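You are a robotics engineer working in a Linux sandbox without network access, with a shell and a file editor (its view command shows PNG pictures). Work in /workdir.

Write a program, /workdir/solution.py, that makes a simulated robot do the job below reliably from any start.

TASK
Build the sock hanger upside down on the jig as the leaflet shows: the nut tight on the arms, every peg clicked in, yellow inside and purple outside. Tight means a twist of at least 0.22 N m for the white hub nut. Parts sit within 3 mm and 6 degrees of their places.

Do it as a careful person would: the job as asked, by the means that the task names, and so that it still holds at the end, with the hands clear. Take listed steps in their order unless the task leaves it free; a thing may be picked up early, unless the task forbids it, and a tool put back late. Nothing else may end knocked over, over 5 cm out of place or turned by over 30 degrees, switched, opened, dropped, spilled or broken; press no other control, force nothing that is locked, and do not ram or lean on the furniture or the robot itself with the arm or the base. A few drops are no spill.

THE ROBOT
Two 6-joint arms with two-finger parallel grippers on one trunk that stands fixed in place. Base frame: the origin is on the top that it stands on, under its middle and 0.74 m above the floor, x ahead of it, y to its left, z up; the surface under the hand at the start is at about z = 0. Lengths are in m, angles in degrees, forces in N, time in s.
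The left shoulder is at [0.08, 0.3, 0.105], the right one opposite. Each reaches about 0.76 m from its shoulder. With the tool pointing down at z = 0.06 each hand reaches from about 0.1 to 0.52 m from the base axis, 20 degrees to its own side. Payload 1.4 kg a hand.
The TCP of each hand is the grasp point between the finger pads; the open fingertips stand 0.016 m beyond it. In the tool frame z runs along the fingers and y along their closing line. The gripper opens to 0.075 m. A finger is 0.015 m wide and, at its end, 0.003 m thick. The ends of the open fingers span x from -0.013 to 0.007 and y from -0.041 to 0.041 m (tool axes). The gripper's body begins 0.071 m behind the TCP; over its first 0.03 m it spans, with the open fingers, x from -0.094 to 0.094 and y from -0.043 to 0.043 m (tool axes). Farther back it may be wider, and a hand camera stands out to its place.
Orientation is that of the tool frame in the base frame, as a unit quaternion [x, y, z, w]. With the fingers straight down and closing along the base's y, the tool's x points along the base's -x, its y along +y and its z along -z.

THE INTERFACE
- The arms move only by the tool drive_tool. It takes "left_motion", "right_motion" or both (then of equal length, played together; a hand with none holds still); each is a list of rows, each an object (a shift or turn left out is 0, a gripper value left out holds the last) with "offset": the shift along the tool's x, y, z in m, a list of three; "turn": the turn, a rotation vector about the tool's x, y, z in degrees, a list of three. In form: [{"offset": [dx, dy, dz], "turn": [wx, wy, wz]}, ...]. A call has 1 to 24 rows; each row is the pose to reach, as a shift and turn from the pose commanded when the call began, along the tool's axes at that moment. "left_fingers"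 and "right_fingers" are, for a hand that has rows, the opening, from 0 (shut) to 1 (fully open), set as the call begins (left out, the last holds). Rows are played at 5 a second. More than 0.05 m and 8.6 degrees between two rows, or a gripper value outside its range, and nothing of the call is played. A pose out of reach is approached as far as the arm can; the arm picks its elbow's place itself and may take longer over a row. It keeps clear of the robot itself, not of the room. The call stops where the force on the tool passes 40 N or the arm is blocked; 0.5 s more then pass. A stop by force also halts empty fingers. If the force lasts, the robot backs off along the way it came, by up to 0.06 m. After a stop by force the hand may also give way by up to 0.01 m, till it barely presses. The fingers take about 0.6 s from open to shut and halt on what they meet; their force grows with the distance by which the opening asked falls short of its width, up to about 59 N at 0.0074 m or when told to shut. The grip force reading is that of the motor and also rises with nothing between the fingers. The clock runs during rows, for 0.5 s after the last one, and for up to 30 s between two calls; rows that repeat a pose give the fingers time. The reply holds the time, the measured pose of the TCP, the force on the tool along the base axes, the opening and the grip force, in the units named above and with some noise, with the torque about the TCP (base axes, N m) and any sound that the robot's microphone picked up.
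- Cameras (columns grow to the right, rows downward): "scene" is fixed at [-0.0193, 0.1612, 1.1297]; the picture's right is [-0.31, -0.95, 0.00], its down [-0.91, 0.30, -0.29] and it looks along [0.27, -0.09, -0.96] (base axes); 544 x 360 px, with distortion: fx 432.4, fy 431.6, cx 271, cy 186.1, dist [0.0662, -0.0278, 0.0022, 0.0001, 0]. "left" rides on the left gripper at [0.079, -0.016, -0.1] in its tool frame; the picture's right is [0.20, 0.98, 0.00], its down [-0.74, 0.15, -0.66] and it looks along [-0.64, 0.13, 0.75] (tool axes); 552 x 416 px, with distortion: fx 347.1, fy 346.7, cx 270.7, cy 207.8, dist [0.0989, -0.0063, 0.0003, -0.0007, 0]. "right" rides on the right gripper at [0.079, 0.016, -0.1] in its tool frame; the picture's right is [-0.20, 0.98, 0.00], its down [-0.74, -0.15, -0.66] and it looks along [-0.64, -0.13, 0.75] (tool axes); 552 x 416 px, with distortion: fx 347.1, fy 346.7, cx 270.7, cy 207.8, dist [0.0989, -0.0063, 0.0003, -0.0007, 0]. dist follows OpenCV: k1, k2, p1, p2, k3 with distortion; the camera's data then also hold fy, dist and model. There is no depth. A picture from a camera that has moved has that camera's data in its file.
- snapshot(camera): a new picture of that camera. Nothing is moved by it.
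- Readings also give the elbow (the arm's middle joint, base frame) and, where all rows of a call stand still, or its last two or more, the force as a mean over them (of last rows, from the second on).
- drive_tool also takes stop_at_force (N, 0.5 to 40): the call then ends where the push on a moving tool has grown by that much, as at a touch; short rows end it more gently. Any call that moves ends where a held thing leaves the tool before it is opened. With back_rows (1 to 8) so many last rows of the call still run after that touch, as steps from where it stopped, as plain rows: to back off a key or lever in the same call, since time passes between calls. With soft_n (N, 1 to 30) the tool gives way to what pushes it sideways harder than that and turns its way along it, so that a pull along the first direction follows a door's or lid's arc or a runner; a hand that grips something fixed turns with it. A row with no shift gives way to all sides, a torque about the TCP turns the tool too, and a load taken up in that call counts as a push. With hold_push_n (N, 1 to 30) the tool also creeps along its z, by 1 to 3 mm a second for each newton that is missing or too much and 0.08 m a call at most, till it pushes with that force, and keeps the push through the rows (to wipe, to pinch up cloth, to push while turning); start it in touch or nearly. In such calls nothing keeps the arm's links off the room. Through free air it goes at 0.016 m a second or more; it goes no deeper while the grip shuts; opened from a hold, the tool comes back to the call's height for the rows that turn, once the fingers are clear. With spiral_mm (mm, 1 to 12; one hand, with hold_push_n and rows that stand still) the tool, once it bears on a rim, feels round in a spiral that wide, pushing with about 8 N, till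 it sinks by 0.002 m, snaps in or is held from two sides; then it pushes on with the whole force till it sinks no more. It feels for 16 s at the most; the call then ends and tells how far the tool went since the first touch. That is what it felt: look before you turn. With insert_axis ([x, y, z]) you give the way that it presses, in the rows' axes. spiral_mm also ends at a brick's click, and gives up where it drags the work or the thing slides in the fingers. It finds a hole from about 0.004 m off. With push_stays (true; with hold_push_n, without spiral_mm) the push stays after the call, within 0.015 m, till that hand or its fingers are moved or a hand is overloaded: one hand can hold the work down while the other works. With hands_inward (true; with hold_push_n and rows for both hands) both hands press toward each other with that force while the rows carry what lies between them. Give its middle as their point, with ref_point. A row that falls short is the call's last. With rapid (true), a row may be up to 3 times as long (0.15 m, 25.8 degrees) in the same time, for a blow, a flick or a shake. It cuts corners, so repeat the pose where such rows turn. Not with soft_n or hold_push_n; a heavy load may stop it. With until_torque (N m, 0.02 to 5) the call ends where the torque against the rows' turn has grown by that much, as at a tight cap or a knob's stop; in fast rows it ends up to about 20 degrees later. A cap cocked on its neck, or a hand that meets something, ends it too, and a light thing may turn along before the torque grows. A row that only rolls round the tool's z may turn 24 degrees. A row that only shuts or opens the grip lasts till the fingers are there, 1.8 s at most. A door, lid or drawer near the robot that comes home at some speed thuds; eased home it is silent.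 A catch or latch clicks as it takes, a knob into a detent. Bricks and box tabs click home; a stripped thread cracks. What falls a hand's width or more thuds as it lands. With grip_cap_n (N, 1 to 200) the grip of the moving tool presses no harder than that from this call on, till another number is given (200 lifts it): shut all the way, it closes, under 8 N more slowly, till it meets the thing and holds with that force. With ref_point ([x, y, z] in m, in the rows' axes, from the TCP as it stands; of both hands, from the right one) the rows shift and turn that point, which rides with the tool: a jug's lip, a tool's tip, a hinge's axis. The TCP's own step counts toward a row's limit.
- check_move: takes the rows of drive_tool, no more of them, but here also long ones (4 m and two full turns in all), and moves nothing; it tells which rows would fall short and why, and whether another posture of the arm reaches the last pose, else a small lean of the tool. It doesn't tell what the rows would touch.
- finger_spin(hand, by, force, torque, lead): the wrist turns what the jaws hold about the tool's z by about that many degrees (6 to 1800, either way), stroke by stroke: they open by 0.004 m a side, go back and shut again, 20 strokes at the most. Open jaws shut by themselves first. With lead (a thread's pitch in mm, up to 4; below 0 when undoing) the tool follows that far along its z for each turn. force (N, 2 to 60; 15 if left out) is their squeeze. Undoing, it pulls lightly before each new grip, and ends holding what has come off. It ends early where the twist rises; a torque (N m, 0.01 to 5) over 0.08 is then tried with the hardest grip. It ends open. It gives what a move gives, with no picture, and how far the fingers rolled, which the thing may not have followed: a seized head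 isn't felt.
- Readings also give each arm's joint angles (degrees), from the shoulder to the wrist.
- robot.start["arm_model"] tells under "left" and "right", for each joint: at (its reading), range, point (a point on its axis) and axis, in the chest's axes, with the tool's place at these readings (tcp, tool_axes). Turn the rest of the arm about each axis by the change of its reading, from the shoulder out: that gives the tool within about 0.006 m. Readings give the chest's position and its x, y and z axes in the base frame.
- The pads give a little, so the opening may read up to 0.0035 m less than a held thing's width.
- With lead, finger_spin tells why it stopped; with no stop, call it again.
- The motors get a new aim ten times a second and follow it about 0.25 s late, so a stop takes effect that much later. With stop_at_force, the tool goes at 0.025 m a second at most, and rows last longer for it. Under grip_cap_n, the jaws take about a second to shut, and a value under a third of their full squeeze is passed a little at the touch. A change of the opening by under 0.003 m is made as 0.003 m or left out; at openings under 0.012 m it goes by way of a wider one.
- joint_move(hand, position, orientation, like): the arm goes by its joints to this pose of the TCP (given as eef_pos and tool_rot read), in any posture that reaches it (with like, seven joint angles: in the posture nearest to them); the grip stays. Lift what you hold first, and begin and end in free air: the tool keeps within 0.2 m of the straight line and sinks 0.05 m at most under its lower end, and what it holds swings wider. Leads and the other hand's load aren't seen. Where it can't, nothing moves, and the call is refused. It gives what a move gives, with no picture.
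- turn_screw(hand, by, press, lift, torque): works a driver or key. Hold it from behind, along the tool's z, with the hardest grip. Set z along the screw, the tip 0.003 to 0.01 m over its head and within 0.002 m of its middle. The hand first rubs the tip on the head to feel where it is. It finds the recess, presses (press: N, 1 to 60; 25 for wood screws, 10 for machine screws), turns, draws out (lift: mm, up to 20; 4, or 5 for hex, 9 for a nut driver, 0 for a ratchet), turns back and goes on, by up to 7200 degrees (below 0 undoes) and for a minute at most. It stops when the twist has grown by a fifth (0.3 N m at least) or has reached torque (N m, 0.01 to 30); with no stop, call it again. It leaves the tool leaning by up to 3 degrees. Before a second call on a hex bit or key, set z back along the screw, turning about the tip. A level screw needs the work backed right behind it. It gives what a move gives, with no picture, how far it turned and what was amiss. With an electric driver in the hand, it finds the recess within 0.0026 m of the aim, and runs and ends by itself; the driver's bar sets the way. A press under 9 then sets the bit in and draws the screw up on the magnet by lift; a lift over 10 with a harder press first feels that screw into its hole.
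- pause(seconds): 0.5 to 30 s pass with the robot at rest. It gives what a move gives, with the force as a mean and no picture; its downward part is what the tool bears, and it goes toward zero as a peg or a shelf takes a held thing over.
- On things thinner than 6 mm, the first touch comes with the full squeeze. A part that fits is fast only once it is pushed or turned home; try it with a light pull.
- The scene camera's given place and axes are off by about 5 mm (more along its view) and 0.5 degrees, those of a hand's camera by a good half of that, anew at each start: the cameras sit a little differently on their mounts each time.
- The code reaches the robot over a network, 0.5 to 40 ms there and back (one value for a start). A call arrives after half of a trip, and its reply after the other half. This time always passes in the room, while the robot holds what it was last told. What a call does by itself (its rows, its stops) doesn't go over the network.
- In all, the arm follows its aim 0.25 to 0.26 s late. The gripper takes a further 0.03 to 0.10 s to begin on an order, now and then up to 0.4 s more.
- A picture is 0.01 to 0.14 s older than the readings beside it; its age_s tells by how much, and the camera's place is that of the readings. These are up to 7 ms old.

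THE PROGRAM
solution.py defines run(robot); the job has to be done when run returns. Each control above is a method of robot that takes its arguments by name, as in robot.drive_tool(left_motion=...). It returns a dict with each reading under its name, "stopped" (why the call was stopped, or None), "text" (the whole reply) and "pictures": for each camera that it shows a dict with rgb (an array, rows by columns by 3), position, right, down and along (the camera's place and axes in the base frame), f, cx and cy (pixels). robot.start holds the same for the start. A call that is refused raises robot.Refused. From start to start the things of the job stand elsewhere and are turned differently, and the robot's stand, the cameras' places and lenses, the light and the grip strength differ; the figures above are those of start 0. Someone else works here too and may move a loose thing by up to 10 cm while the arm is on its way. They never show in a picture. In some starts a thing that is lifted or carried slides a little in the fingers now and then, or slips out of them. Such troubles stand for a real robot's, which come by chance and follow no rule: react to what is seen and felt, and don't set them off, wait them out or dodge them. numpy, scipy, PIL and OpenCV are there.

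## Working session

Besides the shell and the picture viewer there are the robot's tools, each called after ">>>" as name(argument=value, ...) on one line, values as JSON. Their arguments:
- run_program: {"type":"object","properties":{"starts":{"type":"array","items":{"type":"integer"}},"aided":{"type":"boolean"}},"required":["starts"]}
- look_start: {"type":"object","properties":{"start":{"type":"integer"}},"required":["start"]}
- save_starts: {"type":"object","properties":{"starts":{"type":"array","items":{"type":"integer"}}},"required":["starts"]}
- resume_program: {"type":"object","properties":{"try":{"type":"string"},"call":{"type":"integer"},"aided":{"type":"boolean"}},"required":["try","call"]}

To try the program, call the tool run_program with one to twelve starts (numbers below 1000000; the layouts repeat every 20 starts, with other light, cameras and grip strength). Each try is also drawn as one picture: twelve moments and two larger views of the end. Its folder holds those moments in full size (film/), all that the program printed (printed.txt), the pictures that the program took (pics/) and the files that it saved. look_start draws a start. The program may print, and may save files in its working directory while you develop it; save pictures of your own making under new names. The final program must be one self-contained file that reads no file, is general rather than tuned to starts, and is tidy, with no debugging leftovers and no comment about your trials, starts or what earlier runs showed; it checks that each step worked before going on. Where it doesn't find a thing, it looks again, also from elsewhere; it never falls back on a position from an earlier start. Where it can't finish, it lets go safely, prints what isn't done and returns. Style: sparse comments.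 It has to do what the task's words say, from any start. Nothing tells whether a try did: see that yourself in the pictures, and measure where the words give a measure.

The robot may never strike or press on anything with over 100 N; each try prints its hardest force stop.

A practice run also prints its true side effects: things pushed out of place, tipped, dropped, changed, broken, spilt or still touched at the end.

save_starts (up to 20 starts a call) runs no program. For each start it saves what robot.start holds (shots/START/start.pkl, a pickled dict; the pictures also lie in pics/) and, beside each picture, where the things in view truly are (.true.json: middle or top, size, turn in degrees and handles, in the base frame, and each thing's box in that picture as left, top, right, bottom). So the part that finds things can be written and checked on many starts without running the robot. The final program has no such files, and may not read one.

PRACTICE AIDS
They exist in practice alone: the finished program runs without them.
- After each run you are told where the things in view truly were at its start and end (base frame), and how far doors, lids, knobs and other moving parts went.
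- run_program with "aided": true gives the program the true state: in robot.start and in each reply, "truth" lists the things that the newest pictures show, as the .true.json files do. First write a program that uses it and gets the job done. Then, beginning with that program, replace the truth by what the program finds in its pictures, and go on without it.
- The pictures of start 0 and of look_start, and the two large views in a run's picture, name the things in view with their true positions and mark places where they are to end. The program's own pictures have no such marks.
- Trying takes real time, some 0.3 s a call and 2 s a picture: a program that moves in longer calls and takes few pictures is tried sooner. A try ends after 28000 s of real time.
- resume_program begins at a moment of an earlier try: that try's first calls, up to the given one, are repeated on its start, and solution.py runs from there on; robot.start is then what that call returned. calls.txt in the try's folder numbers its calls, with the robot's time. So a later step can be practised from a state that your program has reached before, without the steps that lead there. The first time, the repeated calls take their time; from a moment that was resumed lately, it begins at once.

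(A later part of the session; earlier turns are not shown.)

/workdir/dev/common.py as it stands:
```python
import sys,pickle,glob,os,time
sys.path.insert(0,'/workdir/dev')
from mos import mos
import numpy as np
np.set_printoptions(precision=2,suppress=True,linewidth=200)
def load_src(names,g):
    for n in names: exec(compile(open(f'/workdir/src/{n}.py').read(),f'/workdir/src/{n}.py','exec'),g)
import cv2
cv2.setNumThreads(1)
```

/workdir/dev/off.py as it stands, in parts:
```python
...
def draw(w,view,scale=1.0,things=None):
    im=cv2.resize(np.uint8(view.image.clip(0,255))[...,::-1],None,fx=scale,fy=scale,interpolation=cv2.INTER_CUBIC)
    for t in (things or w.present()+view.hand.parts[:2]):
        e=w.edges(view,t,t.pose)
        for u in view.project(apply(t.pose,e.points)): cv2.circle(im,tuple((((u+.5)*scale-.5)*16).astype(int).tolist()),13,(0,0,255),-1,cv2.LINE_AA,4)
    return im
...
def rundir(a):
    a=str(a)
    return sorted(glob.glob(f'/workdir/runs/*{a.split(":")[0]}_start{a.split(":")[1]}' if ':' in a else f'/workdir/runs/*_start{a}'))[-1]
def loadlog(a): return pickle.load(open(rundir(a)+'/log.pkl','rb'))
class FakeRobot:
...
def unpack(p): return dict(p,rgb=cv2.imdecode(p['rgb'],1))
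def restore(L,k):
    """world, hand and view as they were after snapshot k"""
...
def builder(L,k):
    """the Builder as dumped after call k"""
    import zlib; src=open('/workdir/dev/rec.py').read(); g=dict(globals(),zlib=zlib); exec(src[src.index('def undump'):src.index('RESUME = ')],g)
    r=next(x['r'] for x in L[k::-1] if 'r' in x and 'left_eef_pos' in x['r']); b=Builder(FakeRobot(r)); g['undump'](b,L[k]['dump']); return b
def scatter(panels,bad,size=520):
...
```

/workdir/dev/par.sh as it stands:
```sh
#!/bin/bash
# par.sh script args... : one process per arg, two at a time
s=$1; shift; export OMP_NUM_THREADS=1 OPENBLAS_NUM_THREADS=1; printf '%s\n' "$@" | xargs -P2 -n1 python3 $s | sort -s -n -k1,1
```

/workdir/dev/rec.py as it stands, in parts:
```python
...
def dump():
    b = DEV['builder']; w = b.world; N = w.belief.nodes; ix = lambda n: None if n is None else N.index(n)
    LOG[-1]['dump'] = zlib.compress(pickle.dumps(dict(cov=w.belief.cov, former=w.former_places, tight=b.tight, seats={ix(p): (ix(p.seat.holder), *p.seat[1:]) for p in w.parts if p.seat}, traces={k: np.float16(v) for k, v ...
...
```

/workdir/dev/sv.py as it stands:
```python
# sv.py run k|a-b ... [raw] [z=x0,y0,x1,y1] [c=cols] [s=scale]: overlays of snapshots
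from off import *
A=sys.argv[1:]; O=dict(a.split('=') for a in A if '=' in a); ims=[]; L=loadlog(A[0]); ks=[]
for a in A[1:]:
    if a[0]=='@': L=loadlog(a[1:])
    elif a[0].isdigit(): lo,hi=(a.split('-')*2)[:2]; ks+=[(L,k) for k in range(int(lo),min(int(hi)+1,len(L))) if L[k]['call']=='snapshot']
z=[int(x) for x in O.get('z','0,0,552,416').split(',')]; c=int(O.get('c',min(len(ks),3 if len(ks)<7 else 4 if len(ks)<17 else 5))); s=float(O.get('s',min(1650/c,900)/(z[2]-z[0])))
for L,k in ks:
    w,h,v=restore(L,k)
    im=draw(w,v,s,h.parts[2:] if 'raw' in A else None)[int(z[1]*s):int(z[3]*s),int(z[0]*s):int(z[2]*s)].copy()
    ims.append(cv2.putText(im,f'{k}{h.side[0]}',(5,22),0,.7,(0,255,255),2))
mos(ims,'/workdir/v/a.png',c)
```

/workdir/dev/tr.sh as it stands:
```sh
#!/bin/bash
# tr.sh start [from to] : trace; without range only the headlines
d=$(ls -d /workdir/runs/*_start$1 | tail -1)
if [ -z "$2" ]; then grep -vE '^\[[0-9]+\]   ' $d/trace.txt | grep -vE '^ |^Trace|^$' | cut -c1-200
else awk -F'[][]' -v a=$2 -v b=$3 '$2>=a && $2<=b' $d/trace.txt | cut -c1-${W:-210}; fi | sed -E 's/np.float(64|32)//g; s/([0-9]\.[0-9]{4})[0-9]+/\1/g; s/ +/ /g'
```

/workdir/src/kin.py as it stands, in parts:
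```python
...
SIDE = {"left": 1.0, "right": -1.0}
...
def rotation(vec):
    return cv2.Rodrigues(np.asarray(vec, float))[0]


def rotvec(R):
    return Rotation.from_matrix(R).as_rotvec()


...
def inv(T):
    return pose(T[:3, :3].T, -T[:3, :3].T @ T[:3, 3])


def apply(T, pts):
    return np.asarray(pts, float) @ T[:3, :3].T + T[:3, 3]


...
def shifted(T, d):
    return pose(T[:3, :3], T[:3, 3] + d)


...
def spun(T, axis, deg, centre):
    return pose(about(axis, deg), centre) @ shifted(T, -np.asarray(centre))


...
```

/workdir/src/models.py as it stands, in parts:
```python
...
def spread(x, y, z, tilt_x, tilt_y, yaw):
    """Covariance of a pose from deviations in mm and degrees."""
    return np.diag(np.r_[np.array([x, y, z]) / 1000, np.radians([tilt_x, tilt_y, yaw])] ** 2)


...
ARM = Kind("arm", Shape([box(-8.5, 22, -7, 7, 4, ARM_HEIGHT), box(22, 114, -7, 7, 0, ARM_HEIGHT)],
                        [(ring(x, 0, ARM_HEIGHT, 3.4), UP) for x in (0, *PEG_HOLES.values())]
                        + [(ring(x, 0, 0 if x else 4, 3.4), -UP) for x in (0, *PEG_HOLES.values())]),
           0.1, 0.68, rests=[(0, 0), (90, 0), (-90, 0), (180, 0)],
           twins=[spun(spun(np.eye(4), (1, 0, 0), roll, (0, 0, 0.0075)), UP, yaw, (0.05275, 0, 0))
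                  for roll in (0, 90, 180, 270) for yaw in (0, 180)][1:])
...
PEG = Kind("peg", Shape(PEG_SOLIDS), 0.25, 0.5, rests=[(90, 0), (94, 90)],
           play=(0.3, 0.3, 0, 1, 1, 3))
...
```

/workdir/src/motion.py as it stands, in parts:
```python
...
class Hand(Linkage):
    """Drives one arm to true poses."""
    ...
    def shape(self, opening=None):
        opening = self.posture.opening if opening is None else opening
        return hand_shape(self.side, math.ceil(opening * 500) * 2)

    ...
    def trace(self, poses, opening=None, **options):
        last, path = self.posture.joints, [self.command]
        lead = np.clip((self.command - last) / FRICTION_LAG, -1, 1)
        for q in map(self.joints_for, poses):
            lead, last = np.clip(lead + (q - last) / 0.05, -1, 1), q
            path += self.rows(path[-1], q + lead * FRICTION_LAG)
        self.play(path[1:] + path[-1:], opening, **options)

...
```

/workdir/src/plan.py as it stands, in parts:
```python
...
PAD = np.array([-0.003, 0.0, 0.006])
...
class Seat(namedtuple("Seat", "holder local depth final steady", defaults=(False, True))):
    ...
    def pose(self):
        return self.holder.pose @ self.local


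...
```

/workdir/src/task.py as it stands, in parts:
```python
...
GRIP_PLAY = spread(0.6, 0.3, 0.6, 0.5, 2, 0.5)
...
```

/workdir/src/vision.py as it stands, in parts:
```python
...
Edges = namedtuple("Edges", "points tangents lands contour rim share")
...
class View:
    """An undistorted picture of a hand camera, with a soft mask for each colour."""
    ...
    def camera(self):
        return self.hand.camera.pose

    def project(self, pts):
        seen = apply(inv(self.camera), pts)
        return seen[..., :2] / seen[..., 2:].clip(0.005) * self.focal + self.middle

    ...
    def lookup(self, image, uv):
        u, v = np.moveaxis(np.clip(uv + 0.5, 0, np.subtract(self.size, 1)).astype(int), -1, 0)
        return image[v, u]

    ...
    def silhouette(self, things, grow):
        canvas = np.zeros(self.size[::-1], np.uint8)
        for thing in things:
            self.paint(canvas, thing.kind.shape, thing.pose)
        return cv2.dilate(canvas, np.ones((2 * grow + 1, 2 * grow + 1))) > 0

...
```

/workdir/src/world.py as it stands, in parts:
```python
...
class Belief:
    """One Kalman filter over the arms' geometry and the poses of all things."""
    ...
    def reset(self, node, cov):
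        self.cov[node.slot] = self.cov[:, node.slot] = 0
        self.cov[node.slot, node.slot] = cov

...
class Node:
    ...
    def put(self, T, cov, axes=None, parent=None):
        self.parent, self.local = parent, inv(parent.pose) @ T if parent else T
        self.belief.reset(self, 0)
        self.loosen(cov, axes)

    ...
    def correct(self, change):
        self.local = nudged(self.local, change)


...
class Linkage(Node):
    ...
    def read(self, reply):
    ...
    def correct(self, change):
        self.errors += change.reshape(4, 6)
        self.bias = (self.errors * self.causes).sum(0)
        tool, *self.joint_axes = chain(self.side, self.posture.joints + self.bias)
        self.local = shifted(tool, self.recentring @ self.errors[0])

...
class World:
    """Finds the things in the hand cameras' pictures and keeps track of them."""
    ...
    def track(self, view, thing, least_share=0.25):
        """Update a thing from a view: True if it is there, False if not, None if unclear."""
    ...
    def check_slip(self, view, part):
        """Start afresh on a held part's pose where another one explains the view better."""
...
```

View /workdir/v/a.png

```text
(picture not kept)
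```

```bash
cd /workdir; sed -n 1,140p src/vision.py; for s in 20 21 25 26 27 29; do echo $s $(grep -E '^\[[0-9]+\] slip' runs/025_start$s/trace.txt | sed -E 's/np.float64//g; s/([0-9]\.[0-9]{4})[0-9]+/\1/g; s/slip//; s/[()]//g' | tr '\n' ' '); done
```

```text
# ---------------------------------------------------------------- pictures

Edges = namedtuple("Edges", "points tangents lands contour rim share")
Fit = namedtuple("Fit", "pose step cov score count")


def ramp(values, zero, one):
    return np.clip((values - zero) / (one - zero), 0, 1)


class View:
    """An undistorted picture of a hand camera, with a soft mask for each colour."""

    def __init__(self, picture, hand):
        self.hand, self.posture = hand, hand.posture
        self.focal = np.array([picture["f"], picture.get("fy", picture["f"])])
        self.middle = np.array([picture["cx"], picture["cy"]])
        self.size = picture["rgb"].shape[1::-1]
        K = np.column_stack([np.eye(3, 2) * self.focal, (*self.middle, 1)])
        dist = np.array(picture.get("dist", np.zeros(5)), float)
        source = cv2.initUndistortRectifyMap(K, dist, None, K, self.size, cv2.CV_32FC2)[0]
        self.inside = ((source > 3) & (source < np.subtract(self.size, 4))).all(2)
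        rgb = cv2.remap(np.float32(picture["rgb"]), source, None, cv2.INTER_CUBIC,
                        borderMode=cv2.BORDER_REPLICATE)
        self.image = cv2.GaussianBlur(rgb, (0, 0), 0.7).clip(1)
        self.gripper = self.silhouette(hand.parts, 5)
        grey = np.median(self.image[self.gripper], axis=0)
        self.gripper |= self._limbs()
        self.colours = self._classify(grey)

    def _limbs(self):
        canvas = np.zeros(self.size[::-1], np.uint8)
        for hand in (self.hand, self.hand.other):
            for centre, radius in zip(hand.links(hand.posture.joints)[1], LINK_RADII):
                if apply(inv(self.camera), centre)[2] > 0.05:
                    cv2.circle(canvas, self.project(centre).astype(int).tolist(),
                               int(radius * self.pixels_per_metre(centre)), 1, -1)
        return canvas > 0

    def _classify(self, grey):
        rgb = self.image / grey
        hue, saturation, value = cv2.split(cv2.cvtColor(rgb, cv2.COLOR_RGB2HSV))
        self.warmth = (rgb[..., 0] - rgb[..., 2]) / value

        def tinted(centre, width, pale, full):
            return (ramp(abs(hue - centre), width + 4, width) * ramp(saturation, pale, full)
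                    * ramp(value, 0.6, 0.9))

        around = cv2.morphologyEx(value * (self.warmth > 0.2), cv2.MORPH_CLOSE, np.ones((45, 45)))
        colours = {"teal": tinted(175, 32, 0.15, 0.3), "purple": tinted(272, 32, 0.25, 0.4),
                   "yellow": np.maximum(tinted(51, 13, 0.55, 0.7), tinted(52, 8, 0.36, 0.46)),
                   "white": ramp(self.warmth, 0.2, 0.1) * ramp(saturation, 0.33, 0.25)
                   * ramp(value, 1.3, 1.7) * ~self.gripper,
                   "black": ramp(value, 1.9, 1.4) * ramp(saturation, 0.35, 0.22),
                   "slot": ramp(value / around.clip(0.1), 0.8, 0.65) * ~self.gripper
                   * (self.warmth > 0.15)}
        load = self.hand.load
        if load and load.colour != "white":
            between = self.silhouette([load], 12) & ~self.silhouette(self.hand.parts, 0)
            shade = 0.6 * ramp(value, 1.1, 0.9) * between
            colours[load.colour] = np.maximum(colours[load.colour], shade)
        colours["pegs"] = np.maximum(colours["yellow"], colours["purple"])
        return {name: np.float32(mask) for name, mask in colours.items()}

    @property
    def camera(self):
        return self.hand.camera.pose

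    def project(self, pts):
        seen = apply(inv(self.camera), pts)
        return seen[..., :2] / seen[..., 2:].clip(0.005) * self.focal + self.middle

    def pixels_per_metre(self, point):
        return self.focal[0] / max(apply(inv(self.camera), point)[2], 0.05)

    def ground(self, uv, height):
        """Where the rays through these pixels come down to a height."""
        camera = self.camera
        rays = (uv - self.middle) / self.focal @ camera[:3, :2].T + camera[:3, 2]
        return camera[:3, 3] + rays * (height - camera[2, 3]) / rays[..., 2:].clip(None, -0.01)

    def lookup(self, image, uv):
        u, v = np.moveaxis(np.clip(uv + 0.5, 0, np.subtract(self.size, 1)).astype(int), -1, 0)
        return image[v, u]

    def paint(self, canvas, shape, T, corner=(0, 0), scale=1.0):
        uv = (self.project(apply(T, shape.corners)) - corner) * scale
        for part in np.split(np.int32(uv.clip(-4000, 4000) * 8), shape.splits):
            cv2.fillConvexPoly(canvas, cv2.convexHull(part), 1, shift=3)
        return canvas

    def silhouette(self, things, grow):
        canvas = np.zeros(self.size[::-1], np.uint8)
        for thing in things:
            self.paint(canvas, thing.kind.shape, thing.pose)
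        return cv2.dilate(canvas, np.ones((2 * grow + 1, 2 * grow + 1))) > 0

    def on_wood(self, blob):
        """How much of a blob's surroundings has the warm tone of the table."""
        around = (cv2.dilate(np.uint8(blob), np.ones((9, 9))) > 0) & ~blob & ~self.gripper
        return ramp((self.inside & (self.warmth > 0.2))[around].sum() / (around.sum() + 1), 0.2, 0.6)

    def _peaks(self, uv, normals, reach, colour, outer):
        """Places and strengths of the picture's edges along each normal."""
        steps = np.arange(-math.ceil(reach) - 2, math.ceil(reach) + 2.1, 0.5)
        grid = np.float32(uv[:, None] + normals[:, None] * steps[:, None])
        along = np.float32(normals[:, None, ::-1] * (1.2, -1.2))
        profile = sum(cv2.remap(self.image, grid + k * along, None, cv2.INTER_CUBIC,
                                borderMode=cv2.BORDER_REPLICATE) for k in (-1, 0, 1)) / 3
        slope = np.linalg.norm(profile[:, 4:-2] - profile[:, 2:-4], axis=2)
        before, here, after = slope[:, :-2], slope[:, 1:-1], slope[:, 2:]
        strength = ramp(here, 2.0, 8.0) * (here > before) * (here >= after)
        strength *= 0.6 + 0.4 * here / (here.max(1, keepdims=True) + 1e-6)
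        if colour:
            mask = cv2.remap(self.colours[colour], grid, None, cv2.INTER_LINEAR)
            strength *= mask[:, :-8] * (1 - 0.5 * mask[:, 8:] * outer[:, None])
        bend = np.minimum(before - 2 * here + after, -1e-6)
        return steps[4:-4] + np.clip(0.25 * (before - after) / bend, -0.3, 0.3), strength

    def fit(self, edges, colour, prior, cov, start, reach):
        """The pose near the prior that lays the model's edges on the picture's."""
        shift = inv(prior) @ start
        step = np.r_[shift[:3, 3], rotvec(shift[:3, :3]), 0.0]
        stiffness = np.eye(7) / 0.3 ** 2  # the seventh unknown is the bloom of bright outlines
        stiffness[:6, :6] = np.linalg.inv(cov)
        back = inv(self.camera)
        for width in np.geomspace(max(reach, 2.0), 1.5, 2 + int(2.5 * math.log(max(reach / 2, 1)))):
            T = nudged(prior, step[:6])
            uv, ahead, inward = self.project(apply(T, [
                edges.points, edges.points + edges.tangents, edges.points + 1e-4 * edges.lands]))
            normals = (ahead - uv)[:, ::-1] * (1, -1)
            normals *= np.where((normals * (inward - uv)).sum(1) > 0, -1, 1)[:, None]
            normals /= np.linalg.norm(normals, axis=1, keepdims=True) + 1e-9
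            seen = apply(back @ T, edges.points)
            depth = seen[:, 2:].clip(0.005)
            rate = np.column_stack([normals, -(normals * seen[:, :2] / depth).sum(1)])
            rate = rate * self.focal[0] / depth @ (back @ prior)[:3, :3]
            lever = edges.points @ rotation(step[3:6]).T
20 [620] 0.3653 0.5588 0.0080, 6.3938 [807] 0.5169 0.6023 0.0174, 16.5512 [1021] 0.4198 0.4947 0.0121, 10.7957 [1066] 0.1616 0.6013 0.0093, 3.4160
21
25
26
27 [850] 0.3783 0.5389 0.0049, 3.4140
29 [1165] 0.5264 0.6267 0.0038, 5.8953
```

```bash
cd /workdir; cat > dev/hl.sh <<'E'
#!/bin/bash
# hl.sh start from to : short headlines
/workdir/dev/tr.sh $1 | awk -F'[][]' -v a=$2 -v b=$3 '$2>=a && $2<=b' | sed -E 's/ at \[[^]]*\]//; s/ tilt [0-2] [0-2] True//; s/ cpu [0-9]+//; s/down \[0. 0. 0.\]/down/; s/ cost / c/; s/yellow peg/yel/; s/purple peg/pur/' | cut -c1-130
E
chmod +x dev/hl.sh; dev/hl.sh 20 615 650;  dev/hl.sh 20 800 850; dev/hl.sh 20 1015 1300 | grep -v click
```

```text
[615] gripped yel 0.0112 0.0118 ((0.0004), 0.2326)
[617] PUT yel [ 0.32 -0.29 0.06] right c3.845 w 0.0112 lean 30 34 to [0.41 0.09 0.09] tilt 4 0 True
[620] slip 0.3653 0.5588 ((0.0080), 6.3938)
[620] stale the yel has slid in the fingers
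[620] PUT yel [0.41 0.09 0.13] right c9.825 w 0.0112 lean 34 27 to [ 0.32 -0.24 0.02] tilt 7 0 False
[629] down [ 1.86 0.19 -1.28]
[632] PICK yel [ 0.32 -0.24 0.04] left c4.027 w 0.0155 lean 40 40 to [0.41 0.09 0.09]
[645] gripped yel 0.015 0.0155 ((0.0015), 0.1051)
[647] PUT yel [ 0.32 -0.24 0.06] left c2.828 w 0.015 lean 40 42 to [0.41 0.09 0.09]
[805] gripped pur 0.0109 0.0118 ((0.0006), 0.1131)
[807] slip 0.5169 0.6023 ((0.0174), 16.5512)
[807] PUT pur [ 0.27 -0.3 0.05] right c8.747 w 0.0109 lean 30 47 to [ 0.23 -0.19 0.02] tilt 17 0 False
[816] down [-1.02 -0.67 -0.85]
[819] PICK pur [ 0.23 -0.19 0.04] left c2.547 w 0.0118 lean 30 30 to [ 0.45 -0.01 0.08]
[832] gripped pur 0 0.0118 ((0.0004), 0.1537)
[834] SETBACK the grip on the pur failed ['install', 'pick']
[834] PICK pur [ 0.32 -0.19 0.04] right c2.655 w 0.0155 lean 30 31 to [ 0.45 -0.01 0.08]
[847] gripped pur 0.015 0.0155 ((0.0004), 0.1063)
[849] PUT pur [ 0.32 -0.19 0.06] right c1.666 w 0.015 lean 30 30 to [ 0.45 -0.01 0.08]
[1019] gripped pur 0.0147 0.0155 ((0.0004), 0.1192)
[1021] slip 0.4198 0.4947 ((0.0121), 10.7957)
[1021] PUT pur [ 0.3 -0.33 0.03] right c4.819 w 0.0147 lean 44 36 to [0.34 0.17 0.08] tilt 80 1 True
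[1032] down [-0.91 -1.72 -4.09]
[1047] down [-13.69 -4.63 -12.2 ]
[1057] down [2. 0.11 0. ] [-2.84 -2.19 -5.9 ]
[1066] slip 0.1616 0.6013 ((0.0093), 3.4160)
[1072] down [-2. -0.11 0. ] [-16.18 -1.9 -5.76]
[1073] SETBACK out of reach ['install', 'set_down', 'slide', 'trace', 'joints_for']
[1073] PUT pur [0.33 0.17 0.11] right c9.689 w 0.0147 lean 34 38 to [ 0.23 -0.24 0.02] tilt 4 0 False
[1083] down [-1.1 0.72 2.95]
[1086] gone pur 0.0674
[1086] search pur [ 0.23 -0.23 0.03]
[1090] PICK pur [ 0.19 -0.3 0.01] right c14.19 w 0.0155 lean 37 54 to [ 0.32 -0.19 0.02] tilt 90 0 False
[1103] gripped pur 0.015 0.0155 ((0.0013), 0.3171)
[1105] PUT pur [ 0.19 -0.3 0.02] right c9.56 w 0.015 lean 36 54 to [ 0.32 -0.19 0.02] tilt 90 0 False
[1120] down [ 0.2 -0. 0.58]
[1123] PICK pur [ 0.32 -0.19 0.04] left c3.771 w 0.0118 lean 30 30 to [0.35 0.17 0.09]
[1135] gripped pur 0.0112 0.0118 ((0.0002), 0.0480)
[1137] PUT pur [ 0.32 -0.19 0.06] left c2.604 w 0.0112 lean 30 30 to [0.35 0.17 0.09]
[1147] down [-0.28 0.2 6.64]
[1155] PICK pur [ 0.23 -0.19 0.04] right c5.128 w 0.0118 lean 40 40 to [0.45 0.11 0.08] tilt 4 0 True
[1166] gripped pur 0 0.0118 ((0.0006), 0.0106)
[1168] SETBACK the grip on the pur failed ['install', 'pick']
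[1168] PICK pur [ 0.23 -0.19 0.04] left c6.649 w 0.0118 lean 20 20 to [0.46 0.11 0.08] tilt 4 0 True
[1181] gripped pur 0 0.0118 ((0.0003), 0.2019)
[1183] SETBACK the grip on the pur failed ['install', 'pick']
[1183] PICK pur [ 0.23 -0.19 0.04] right c7.144 w 0.0118 lean 40 40 to [0.46 0.11 0.08] tilt 4 0 True
[1195] gripped pur 0 0.0118 ((0.0004), 0.1710)
[1197] SETBACK the grip on the pur failed ['install', 'pick']
[1197] PICK pur [ 0.23 -0.19 0.04] left c7.664 w 0.0155 lean 46 50 to [0.46 0.11 0.08] tilt 4 0 True
[1211] gripped pur 0 0.0155 ((0.0017), 0.2351)
[1213] SETBACK the grip on the pur failed ['install', 'pick']
[1213] PICK pur [ 0.23 -0.19 0.04] left c4.535 w 0.0155 lean 17 21 to [0.45 0.11 0.09] tilt 4 0 True
[1227] gripped pur 0 0.0155 ((0.0006), 0.0780)
[1229] SETBACK the grip on the pur failed ['install', 'pick']
[1229] PICK pur [ 0.23 -0.19 0.04] left c4.608 w 0.0118 lean 22 22 to [0.45 0.11 0.08] tilt 4 0 True
[1238] gripped pur 0 0.0118 ((0.0010), 0.2339)
[1240] SETBACK the grip on the pur failed ['install', 'pick']
[1240] PICK pur [ 0.23 -0.19 0.04] left c4.892 w 0.0118 lean 21 21 to [0.45 0.11 0.08] tilt 4 0 True
[1249] gripped pur 0 0.0118 ((0.0008), 0.3426)
[1251] SETBACK the grip on the pur failed ['install', 'pick']
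```

```bash
cd /workdir/dev; cat > two.sh <<'E'
#!/bin/bash
# two.sh sv-args : overlay above raw
cd /workdir/dev; python3 sv.py "$@"; cp ../v/a.png ../v/b.png; python3 sv.py "$@" raw; python3 -c "
import cv2,numpy as np
cv2.imwrite('/workdir/v/a.png',np.vstack([cv2.imread('/workdir/v/%s.png'%n) for n in 'ab']))"
E
chmod +x two.sh; ./two.sh 025:20 617 620 807 1021 1024-1028 1032 c=7 z=200,70,360,330 s=1.45
```

```text
(no output)
```

View /workdir/v/a.png

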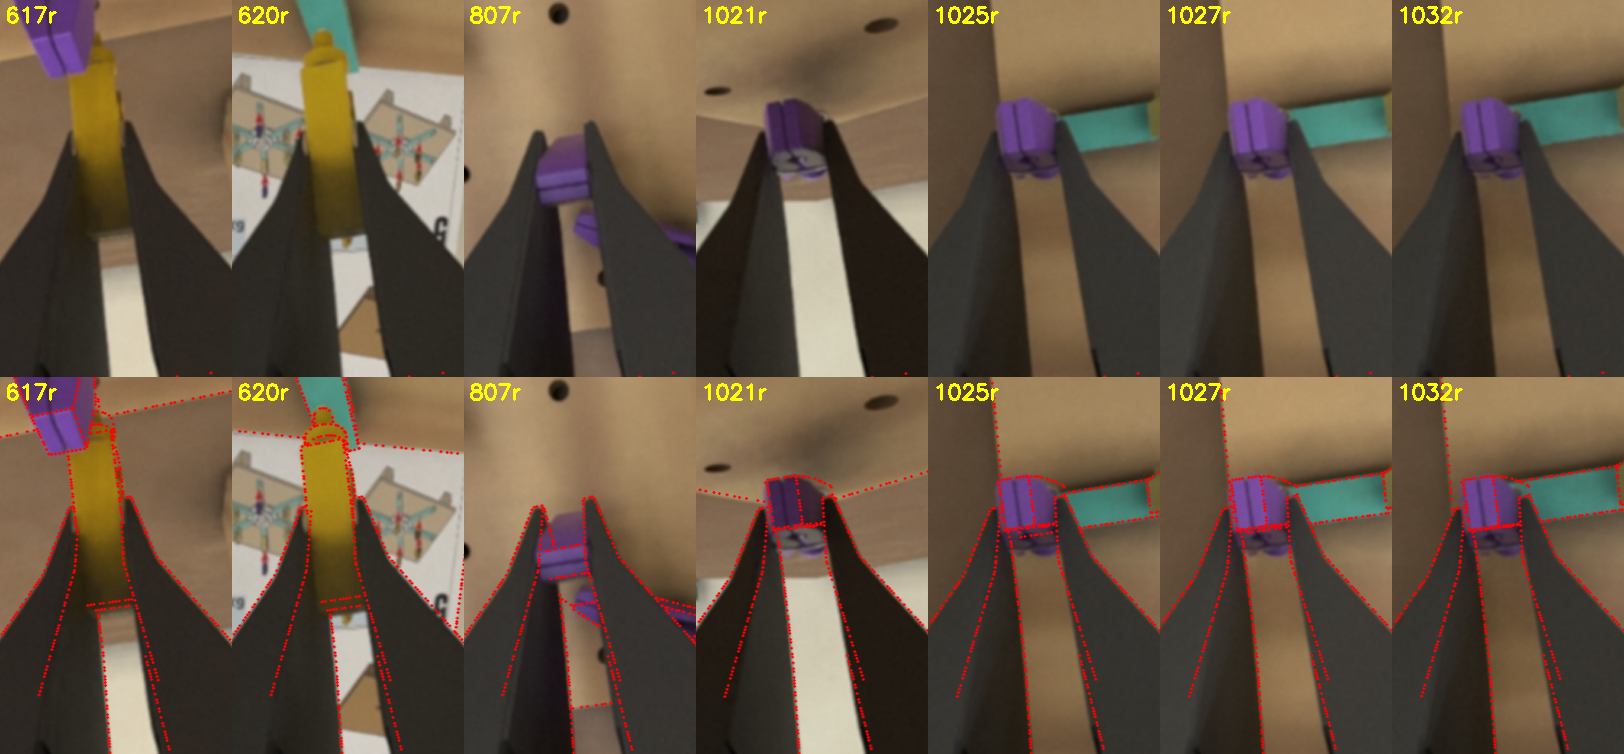

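```bash
cd /workdir/dev; cat > t1.py <<'E'
from off import *
import re
for d in sorted(glob.glob('/workdir/runs/0[12]*')):
    try: tr=open(d+'/trace.txt').read(); L=pickle.load(open(d+'/log.pkl','rb'))
    except Exception: continue
    grips=[int(k) for k in re.findall(r'^\[(\d+)\] gripped',tr,re.M)]; out=[]
    for k in map(int,re.findall(r'^\[(\d+)\] slip',tr,re.M)):
        j=max(i for i in range(k) if 'state' in L[i]); g=max([x for x in grips if x<k],default=-1); a,b=L[j]['state'],L[k]['state']
        i=min(b['things'],key=lambda i:np.linalg.norm(apply(b['things'][i],World(Belief()).things[i].kind.shape.centre)-b['tool'][:3,3])+(i in(0,7,22,23)))
        if j<g: out.append(f'{k}:first({i})'); continue
        D=inv(b['tool'])@b['things'][i]@inv(inv(a['tool'])@a['things'][i])
        out.append(f'{k}:({i}) {((apply(D,PAD)-PAD)*1e3).round(1)} {np.degrees(rotvec(D[:3,:3])).round()} g{b["tool"][2,:3].round(1)}')
    if grips: print(d[14:],len(grips),*out)
E
python3 t1.py
```

```text
013_start2 2
013_start5 2
016_start2 3 116:(2) [0.9 0.  3.4] [1. 6. 0.] g[-0.3 -0.  -0.9] 142:(1) [-0.1 -0.2  1.7] [1. 5. 1.] g[-0.5  0.  -0.9] 144:(1) [-5.6 -0.7  7.2] [11. -0. -7.] g[-0.6  0.  -0.8] 317:(1) [ 1.5  0.6 -3.6] [-6.  1.  5.] g[-0.6  0.2 -0.8] 337:(1) [ 2.8 -0.5 -0.7] [ 0. -1. -1.] g[-0.6  0.1 -0.8] 340:(1) [-5.1 -0.2  4.3] [ 6.  1. -4.] g[-0.6  0.1 -0.8] 357:(1) [-1.2  1.  -0.2] [-3.  0.  4.] g[-0.6  0.3 -0.8]
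017_start2 9 137:first(1) 167:(5) [-0.3  0.1  1.1] [-0.  2.  0.] g[-0.3 -0.  -0.9] 199:(3) [ 0. -0. -0.] [-0. -0.  0.] g[-0.2  0.  -1. ] 247:(6) [-0. -0. -0.] [ 0. -0. -0.] g[-0.2 -0.  -1. ]
017_start3 9 122:(3) [-0.6  0.2  0.9] [-6. -0.  1.] g[-0.2 -0.  -1. ] 140:(2) [-0.   0.3 -0.1] [-6.  0. -0.] g[ 0.  0. -1.] 180:(5) [-0.2 -0.   0.1] [-1.  0.  0.] g[-0.2  0.  -1. ] 221:first(1) 254:(4) [ 0.  -0.1 -0.1] [-0. -0.  0.] g[-0.2  0.  -1. ] 405:(14) [ 9.8 -0.9  4.7] [ -5. -37.   2.] g[-0.5 -0.  -0.9]
017_start5 2 140:(4) [ 0.3  0.2 -0.4] [-4. -1. -2.] g[ 0.4  0.4 -0.8] 142:(4) [-0.1 -0.2  0.2] [4. 0. 2.] g[ 0.   0.3 -1. ]
019_start3 12 294:first(16) 355:first(21)
022_start0 6 143:(2) [-0.7  0.1  2.2] [0. 3. 0.] g[-0.2  0.  -1. ]
022_start4 1
022_start5 8 156:(4) [0.  0.1 0. ] [-1.  0.  0.] g[-0.2  0.  -1. ] 244:(3) [-0.2  0.4  0.4] [-5. -0.  0.] g[-0.  0. -1.] 278:(5) [ 0.   0.  -0.1] [-0. -0.  0.] g[-0.2  0.  -1. ] 295:(2) [-0.3  0.3  0.2] [-5. -0. -1.] g[ 0.2  0.  -1. ]
022_start8 1
023_start0 45 777:(10) [-2.2 -0.4  1.8] [ 0. -8. -0.] g[-0.6 -0.  -0.8] 1144:first(14) 1509:first(13) 1546:(13) [0.3 0.4 2.7] [-1. -7.  0.] g[-0.3 -0.  -0.9] 1594:(13) [1.1 0.4 3.2] [-0.  1.  0.] g[-0.3 -0.  -0.9] 1638:(13) [-1.5  0.6  5.2] [ 1. -4.  1.] g[-0.3 -0.  -0.9]
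023_start2 21
023_start4 26 304:first(3)
023_start5 6
023_start6 8 159:(6) [-0.7  0.1  0.7] [-0.  0. -0.] g[-0.3  0.  -0.9] 216:(3) [-0.6 -0.   1.4] [-0.  5.  0.] g[ 0. -0. -1.]
023_start9 9
025_start20 34 620:(12) [-2.6 -0.5  2.5] [ 0. -7. -1.] g[-0.6 -0.  -0.8] 807:first(18) 1021:first(16) 1066:(16) [-3.9  0.3 -6.5] [ 1. -3. -2.] g[ 0.5  0.  -0.9]
025_start21 21
025_start25 7
025_start26 25
025_start27 17 850:(16) [-2.   0.5  3.7] [ 0. -3. -0.] g[-0.3  0.  -0.9]
025_start29 26 1165:(10) [-0.6 -0.2 -1.3] [-0. -6.  0.] g[-0.4  0.  -0.9]
```

```bash
cd /workdir/dev; sed -n 140,160p ../src/vision.py; cat > hd.py <<'E'
# hd.py: build the in-hand data set (held.pkl): grips with the views that follow
from off import *
import re
out=[]
for a in sys.argv[1:]:
    tr=open(rundir(a)+'/trace.txt').read(); L=loadlog(a)
    downs=[int(k) for k in re.findall(r'^\[(\d+)\] (?:down|PICK|SETBACK)',tr,re.M)]
    for g,name,wd in re.findall(r'^\[(\d+)\] gripped (\w+(?: peg)?) ([0-9.]+)',tr,re.M):
        g=int(g)
        if float(wd)<.003: continue
        j=max(i for i in range(g) if 'state' in L[i]); end=min([d for d in downs if d>g],default=g)
        w,h,v=restore(L,j)
        for i in range(j+1,g+1): h.read(L[i]['r'])
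        p=min((p for p in w.parts if p.known and str(p)==name),key=lambda p:np.linalg.norm(p.centre-h.pose[:3,3])); T=inv(h.pose)@p.pose
        if p.kind in(PEG,ARM):
            k=abs(T[1,:3]).argmax(); y=T[:3,k]*np.sign(T[1,k]); T=pose(None,PAD)@pose(rotation(np.cross(y,(0,1,0))))@pose(None,-PAD)@T; T[1,3]-=apply(T,p.kind.shape.centre)[1]
        ks=[k for k in range(g,end) if 'state' in L[k]]
        mini=[]
        for k in ks:
            r=next(x['r'] for x in L[k::-1] if 'r' in x and 'left_eef_pos' in x['r']); mini+=[dict(r=r),L[k]]
        out.append(dict(run=a,g=g,name=name,i=w.things.index(p),local=T,ks=ks,L=mini,width=float(wd)))
pickle.dump(out,open('/tmp/held.pkl','wb')); print(len(out))
E
time python3 hd.py 025:20 025:21 025:26 025:27 025:29 023:2 023:4 023:6 022:0; ls -la /tmp/held.pkl
```

```text
            lever = edges.points @ rotation(step[3:6]).T
            J = np.column_stack([rate, np.cross(lever, rate), edges.contour])
            places, strength = self._peaks(uv, normals, 1.3 * width, colour,
                                           edges.contour & ~edges.rim)
            places += (J @ step)[:, None]
            for _ in range(3):
                match = strength * np.exp(-((places - (J @ step)[:, None]) / width) ** 2)
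                best = np.arange(len(J)), match.argmax(1)
                weighted = J.T * match[best] * min(1, 80 / len(J)) / (0.4 * width) ** 2
                firmness = weighted @ J + stiffness
                step = np.linalg.solve(firmness, weighted @ places[best])
        return Fit(nudged(prior, step[:6]), step[:6], np.linalg.inv(firmness)[:6, :6],
                   match[best].mean(), len(J))


class Patch:
    """The part of a colour mask around a point, on which silhouettes are tried out."""

    def __init__(self, view, mask, centre, radius, reach, hidden):
        self.view = view
        size = radius * view.pixels_per_metre(centre)
173
-rw-r--r-- 1 agent agent 231937410 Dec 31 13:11 /tmp/held.pkl
real	0m8.054s
user	0m7.711s
sys	0m0.654s
```

```bash
cd /workdir/dev; cat > hv.py <<'E'
from off import *
D=pickle.load(open('/tmp/held.pkl','rb'))
def held(d,n,local=None):
    """world, hand, view, part for the n-th view of a grip"""
    L=d['L']; k=2*n+1; e=L[k]; side=e['kw']['camera']; st=e['state']
    w=World(Belief()); H=[Hand(FakeRobot(L[k-1]['r']),w,s) for s in SIDE]; H[0].other,H[1].other=H[1],H[0]; h=H[side=='right']; w.belief.cov*=1e-4
    if 'hands' in st:
        for g,(er,pl,cl) in zip(H,st['hands']): g.errors=er.copy(); g.parent.local=pl; g.camera.local=cl; g.correct(np.zeros(24))
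    h.parent.local=st['tool']@inv(h.local); h.camera.local=inv(st['tool'])@st['cam']
    for i,T in st['things'].items(): w.things[i].put(T,spread(.5,.5,.5,.5,.5,.5))
    p=h.load=w.things[d['i']]; p.put(h.pose@(d['local'] if local is None else local),GRIP_PLAY,h.pose,h)
    return w,h,View(unpack(e['r']['pictures'][side]),h),p
def lean(d): z=d['local'][:3,2]; return round(math.degrees(math.atan2(z[0],-z[2])))
E
cat > t1.py <<'E'
from hv import *
P=[d for d in D if 'peg' in d['name'] and len(d['ks'])>1]
import collections; print(sorted(collections.Counter((d['width']>.013,round(lean(d),-1)) for d in P).items()))
seen=set(); ims=[]
for d in sorted(P,key=lambda d:(d['width']>.013,lean(d))):
    key=(d['width']>.013,round(lean(d)/20),d['name'])
    if key in seen: continue
    seen.add(key); w,h,v,p=held(d,1); s=2.2; u=int(v.project(apply(h.pose,PAD))[0]); im=draw(w,v,s,[p])[int(75*s):int(285*s),int((u-33)*s):int((u-33)*s)+146].copy()
    ims.append(cv2.putText(im,f"{d['run'][-2:]} {d['ks'][1]} {lean(d)}",(2,14),0,.5,(0,255,255),1))
mos(ims,'/workdir/v/a.png',(len(ims)+1)//2)
E
python3 t1.py
```

```text
[((False, -40), 6), ((False, -30), 10), ((False, -20), 12), ((False, -10), 8), ((False, 30), 1), ((True, -50), 1), ((True, -40), 1), ((True, -30), 11), ((True, -20), 15), ((True, -10), 18), ((True, 0), 4), ((True, 50), 1)]
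```

View /workdir/v/a.png

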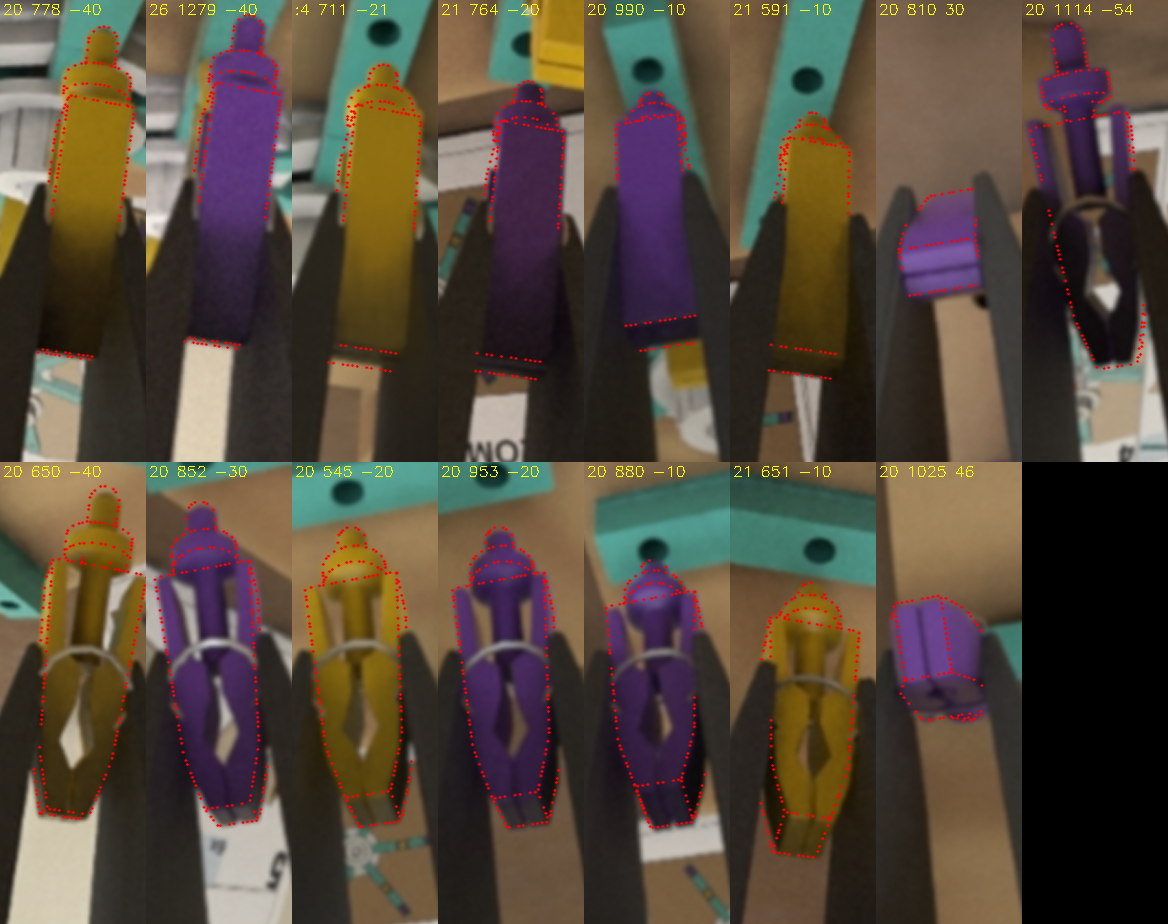

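```bash
cd /workdir/dev; cat > t2.py <<'E'
from hv import *
var=sys.argv[1]
_edges=World.edges
def edges(self,view,thing,T):
    e=_edges(self,view,thing,T)
    if thing is not view.hand.load or var[0]=='0': return e
    keep=~view.lookup(view.gripper,view.project(apply(T,e.points)))
    if var[0] in '23': keep&=e.contour>0
    if var[0]=='3': keep&=abs(e.tangents@(T[:3,:3].T@view.hand.pose[:3,1]))>.3*np.linalg.norm(e.tangents,axis=1)
    return Edges(*(x[keep] for x in e[:5]),e.share)
World.edges=edges
if 'n' in var: World.check_slip=lambda *a:None
rng=np.random.default_rng(0); R={0:[],1:[]}
for d in [d for d in D if 'peg' in d['name'] and len(d['ks'])>2 and not (d['run']=='025:20' and d['g']==1103)]:
    for pert in (0,1):
        s=rng.uniform(1,5)/1e3; a=rng.uniform(-8,8); T0=d['local']
        if pert and rng.random()<.5: continue
        local=shifted(spun(T0,(0,1,0),a,PAD),s*T0[:3,2]) if pert else T0; cov=None; NOTES.clear()
        for n in range(pert,min(4,len(d['ks']))):
            w,h,v,p=held(d,n,local)
            if cov is not None: w.belief.reset(p,cov)
            w.check_slip(v,p); w.track(v,p); local=p.local; cov=w.belief.cov[p.slot,p.slot].copy()
        e=apply(inv(T0)@local,np.array([0,0,-.0095]))+(0,0,.0095); sl=[x for x in NOTES if x[0]=='slip']
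        R[pert].append((np.hypot(*e[:2])*1e3,abs(e[2])*1e3,len(sl)))
        if 'v' in var and R[pert][-1][0]>2: print(pert,d['run'],d['g'],d['name'],lean(d),d['width'],(e*1e3).round(1),round(s*1e3,1),round(a),[(round(x[1],2),round(x[2],2)) for x in sl])
for k,r in R.items():
    r=np.array(r); print(var,k,len(r),'lat',np.percentile(r[:,0],(50,90,100)).round(1),'z',np.percentile(r[:,1],(50,90,100)).round(1),'slips',(r[:,2]>0).sum(),'lat>1.8:',(r[:,0]>1.8).sum())
E
time ./par.sh t2.py 0 1 2 0n 1n 2n
```

```text
0 0 87 lat [0.4 0.8 3.4] z [0.3 0.8 8.5] slips 4 lat>1.8: 3
0 1 49 lat [0.6 1.2 3.9] z [0.9 1.5 4.7] slips 17 lat>1.8: 2
0n 0 87 lat [0.4 0.8 4.1] z [0.3 0.7 2.4] slips 0 lat>1.8: 2
0n 1 49 lat [0.9 4.7 6.1] z [1.1 4.6 5.2] slips 0 lat>1.8: 10
1 0 87 lat [0.5 1.3 5.3] z [0.5 1.  5.1] slips 3 lat>1.8: 8
1 1 49 lat [1.  2.2 4.1] z [1.2 2.2 4.7] slips 20 lat>1.8: 8
1n 0 87 lat [0.5 1.1 4.2] z [0.5 1.  1.5] slips 0 lat>1.8: 6
1n 1 49 lat [1.  4.8 6.3] z [1.4 4.4 5.7] slips 0 lat>1.8: 12
2 0 87 lat [0.7 5.5 7.8] z [0.4 2.5 5.5] slips 8 lat>1.8: 24
2 1 49 lat [1.2 6.3 7.9] z [1.2 4.2 5.6] slips 25 lat>1.8: 16
2n 0 87 lat [0.7 2.8 6.7] z [0.3 1.5 3.6] slips 0 lat>1.8: 18
2n 1 49 lat [1.  4.7 6. ] z [1.3 4.9 5.2] slips 0 lat>1.8: 16
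real	1m13.679s
user	2m20.145s
sys	0m3.859s
```

```bash
cd /workdir/dev; cat > t3.py <<'E'
from hv import *
import collections
R=collections.defaultdict(list)
def g(v,k):
    x=np.linalg.norm(cv2.Sobel(np.log(v.image+10),-1,0,1),axis=2)
    if k==0: return x
    x=np.sqrt(x); return x-cv2.blur(x,(1,7))
for d in D:
    last=None
    for n in range(min(4,len(d['ks']))):
        w,h,v,p=held(d,n); G=[g(v,k) for k in (0,1)]
        if last:
            reg=v.silhouette([p],2)&~v.silhouette(h.parts,1)
            for k in (0,1):
                c=[np.corrcoef(G[k][reg],np.roll(last[k],s,0)[reg])[0,1] for s in (0,2,-3,6)]
                R[p.kind.name,k].append((*c,d['run'],d['ks'][n]))
        last=G
for k,r in R.items():
    a=np.array([x[:4] for x in r]); print(k,len(r),'same',np.percentile(a[:,0],(0,2,10,50)).round(2),'shifted',*[np.percentile(a[:,j],(50,90,100)).round(2) for j in (1,2,3)])
    if k[1]: print('   ',[(round(float(x[0]),2),x[4],x[5]) for x in sorted(r)[:7]])
print([(round(float(x[0]),2),x[4:]) for k in R for x in R[k] if k[1] and x[4:] in (('025:27',850),('025:20',620),('025:29',1165),('022:0',143),('023:6',216),('023:6',159))])
E
time python3 t3.py
```

```text
('hub', 0) 34 same [0.4  0.41 0.49 0.87] shifted [0.35 0.54 0.62] [0.17 0.3  0.42] [0.01 0.16 0.35]
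('hub', 1) 34 same [0.13 0.27 0.41 0.77] shifted [-0.17 -0.03  0.11] [-0.4  -0.2   0.03] [0.01 0.08 0.09]
    [(0.13, '023:6', 92), (0.35, '025:27', 191), (0.38, '023:6', 120), (0.4, '025:21', 180), (0.44, '023:4', 117), (0.44, '025:26', 134), (0.48, '023:4', 142)]
('arm', 0) 120 same [-0.13  0.09  0.72  0.89] shifted [0.45 0.54 0.59] [0.26 0.34 0.5 ] [0.15 0.23 0.3 ]
('arm', 1) 120 same [-0.3   0.01  0.47  0.67] shifted [-0.12 -0.04  0.13] [-0.36 -0.22  0.19] [0.01 0.13 0.23]
    [(-0.3, '022:0', 143), (-0.18, '023:6', 216), (-0.05, '025:26', 625), (0.11, '025:26', 579), (0.22, '025:26', 713), (0.31, '023:2', 174), (0.37, '025:26', 618)]
('nut', 0) 14 same [0.02 0.15 0.59 0.8 ] shifted [0.38 0.43 0.53] [0.12 0.16 0.16] [0.   0.13 0.19]
('nut', 1) 14 same [-0.    0.08  0.4   0.72] shifted [-0.13  0.07  0.36] [-0.45 -0.32  0.  ] [0.01 0.11 0.16]
    [(-0.0, '025:20', 387), (0.3, '023:2', 326), (0.63, '025:26', 762), (0.69, '025:27', 448), (0.69, '023:4', 403), (0.71, '025:26', 764), (0.72, '025:29', 978)]
('peg', 0) 179 same [0.39 0.46 0.71 0.87] shifted [0.44 0.52 0.6 ] [0.3  0.39 0.45] [0.11 0.24 0.43]
('peg', 1) 179 same [0.1  0.29 0.45 0.69] shifted [-0.21 -0.03  0.14] [-0.33 -0.25  0.01] [0.01 0.08 0.23]
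    [(0.1, '025:27', 658), (0.24, '025:26', 1192), (0.28, '025:26', 1006), (0.29, '025:20', 1114), (0.3, '025:20', 620), (0.33, '025:27', 720), (0.33, '023:2', 516)]
[(0.66, ('023:6', 159)), (-0.18, ('023:6', 216)), (-0.3, ('022:0', 143)), (0.3, ('025:20', 620)), (0.41, ('025:27', 850)), (0.57, ('025:29', 1165))]
real	0m23.764s
user	0m23.930s
sys	0m0.222s
```

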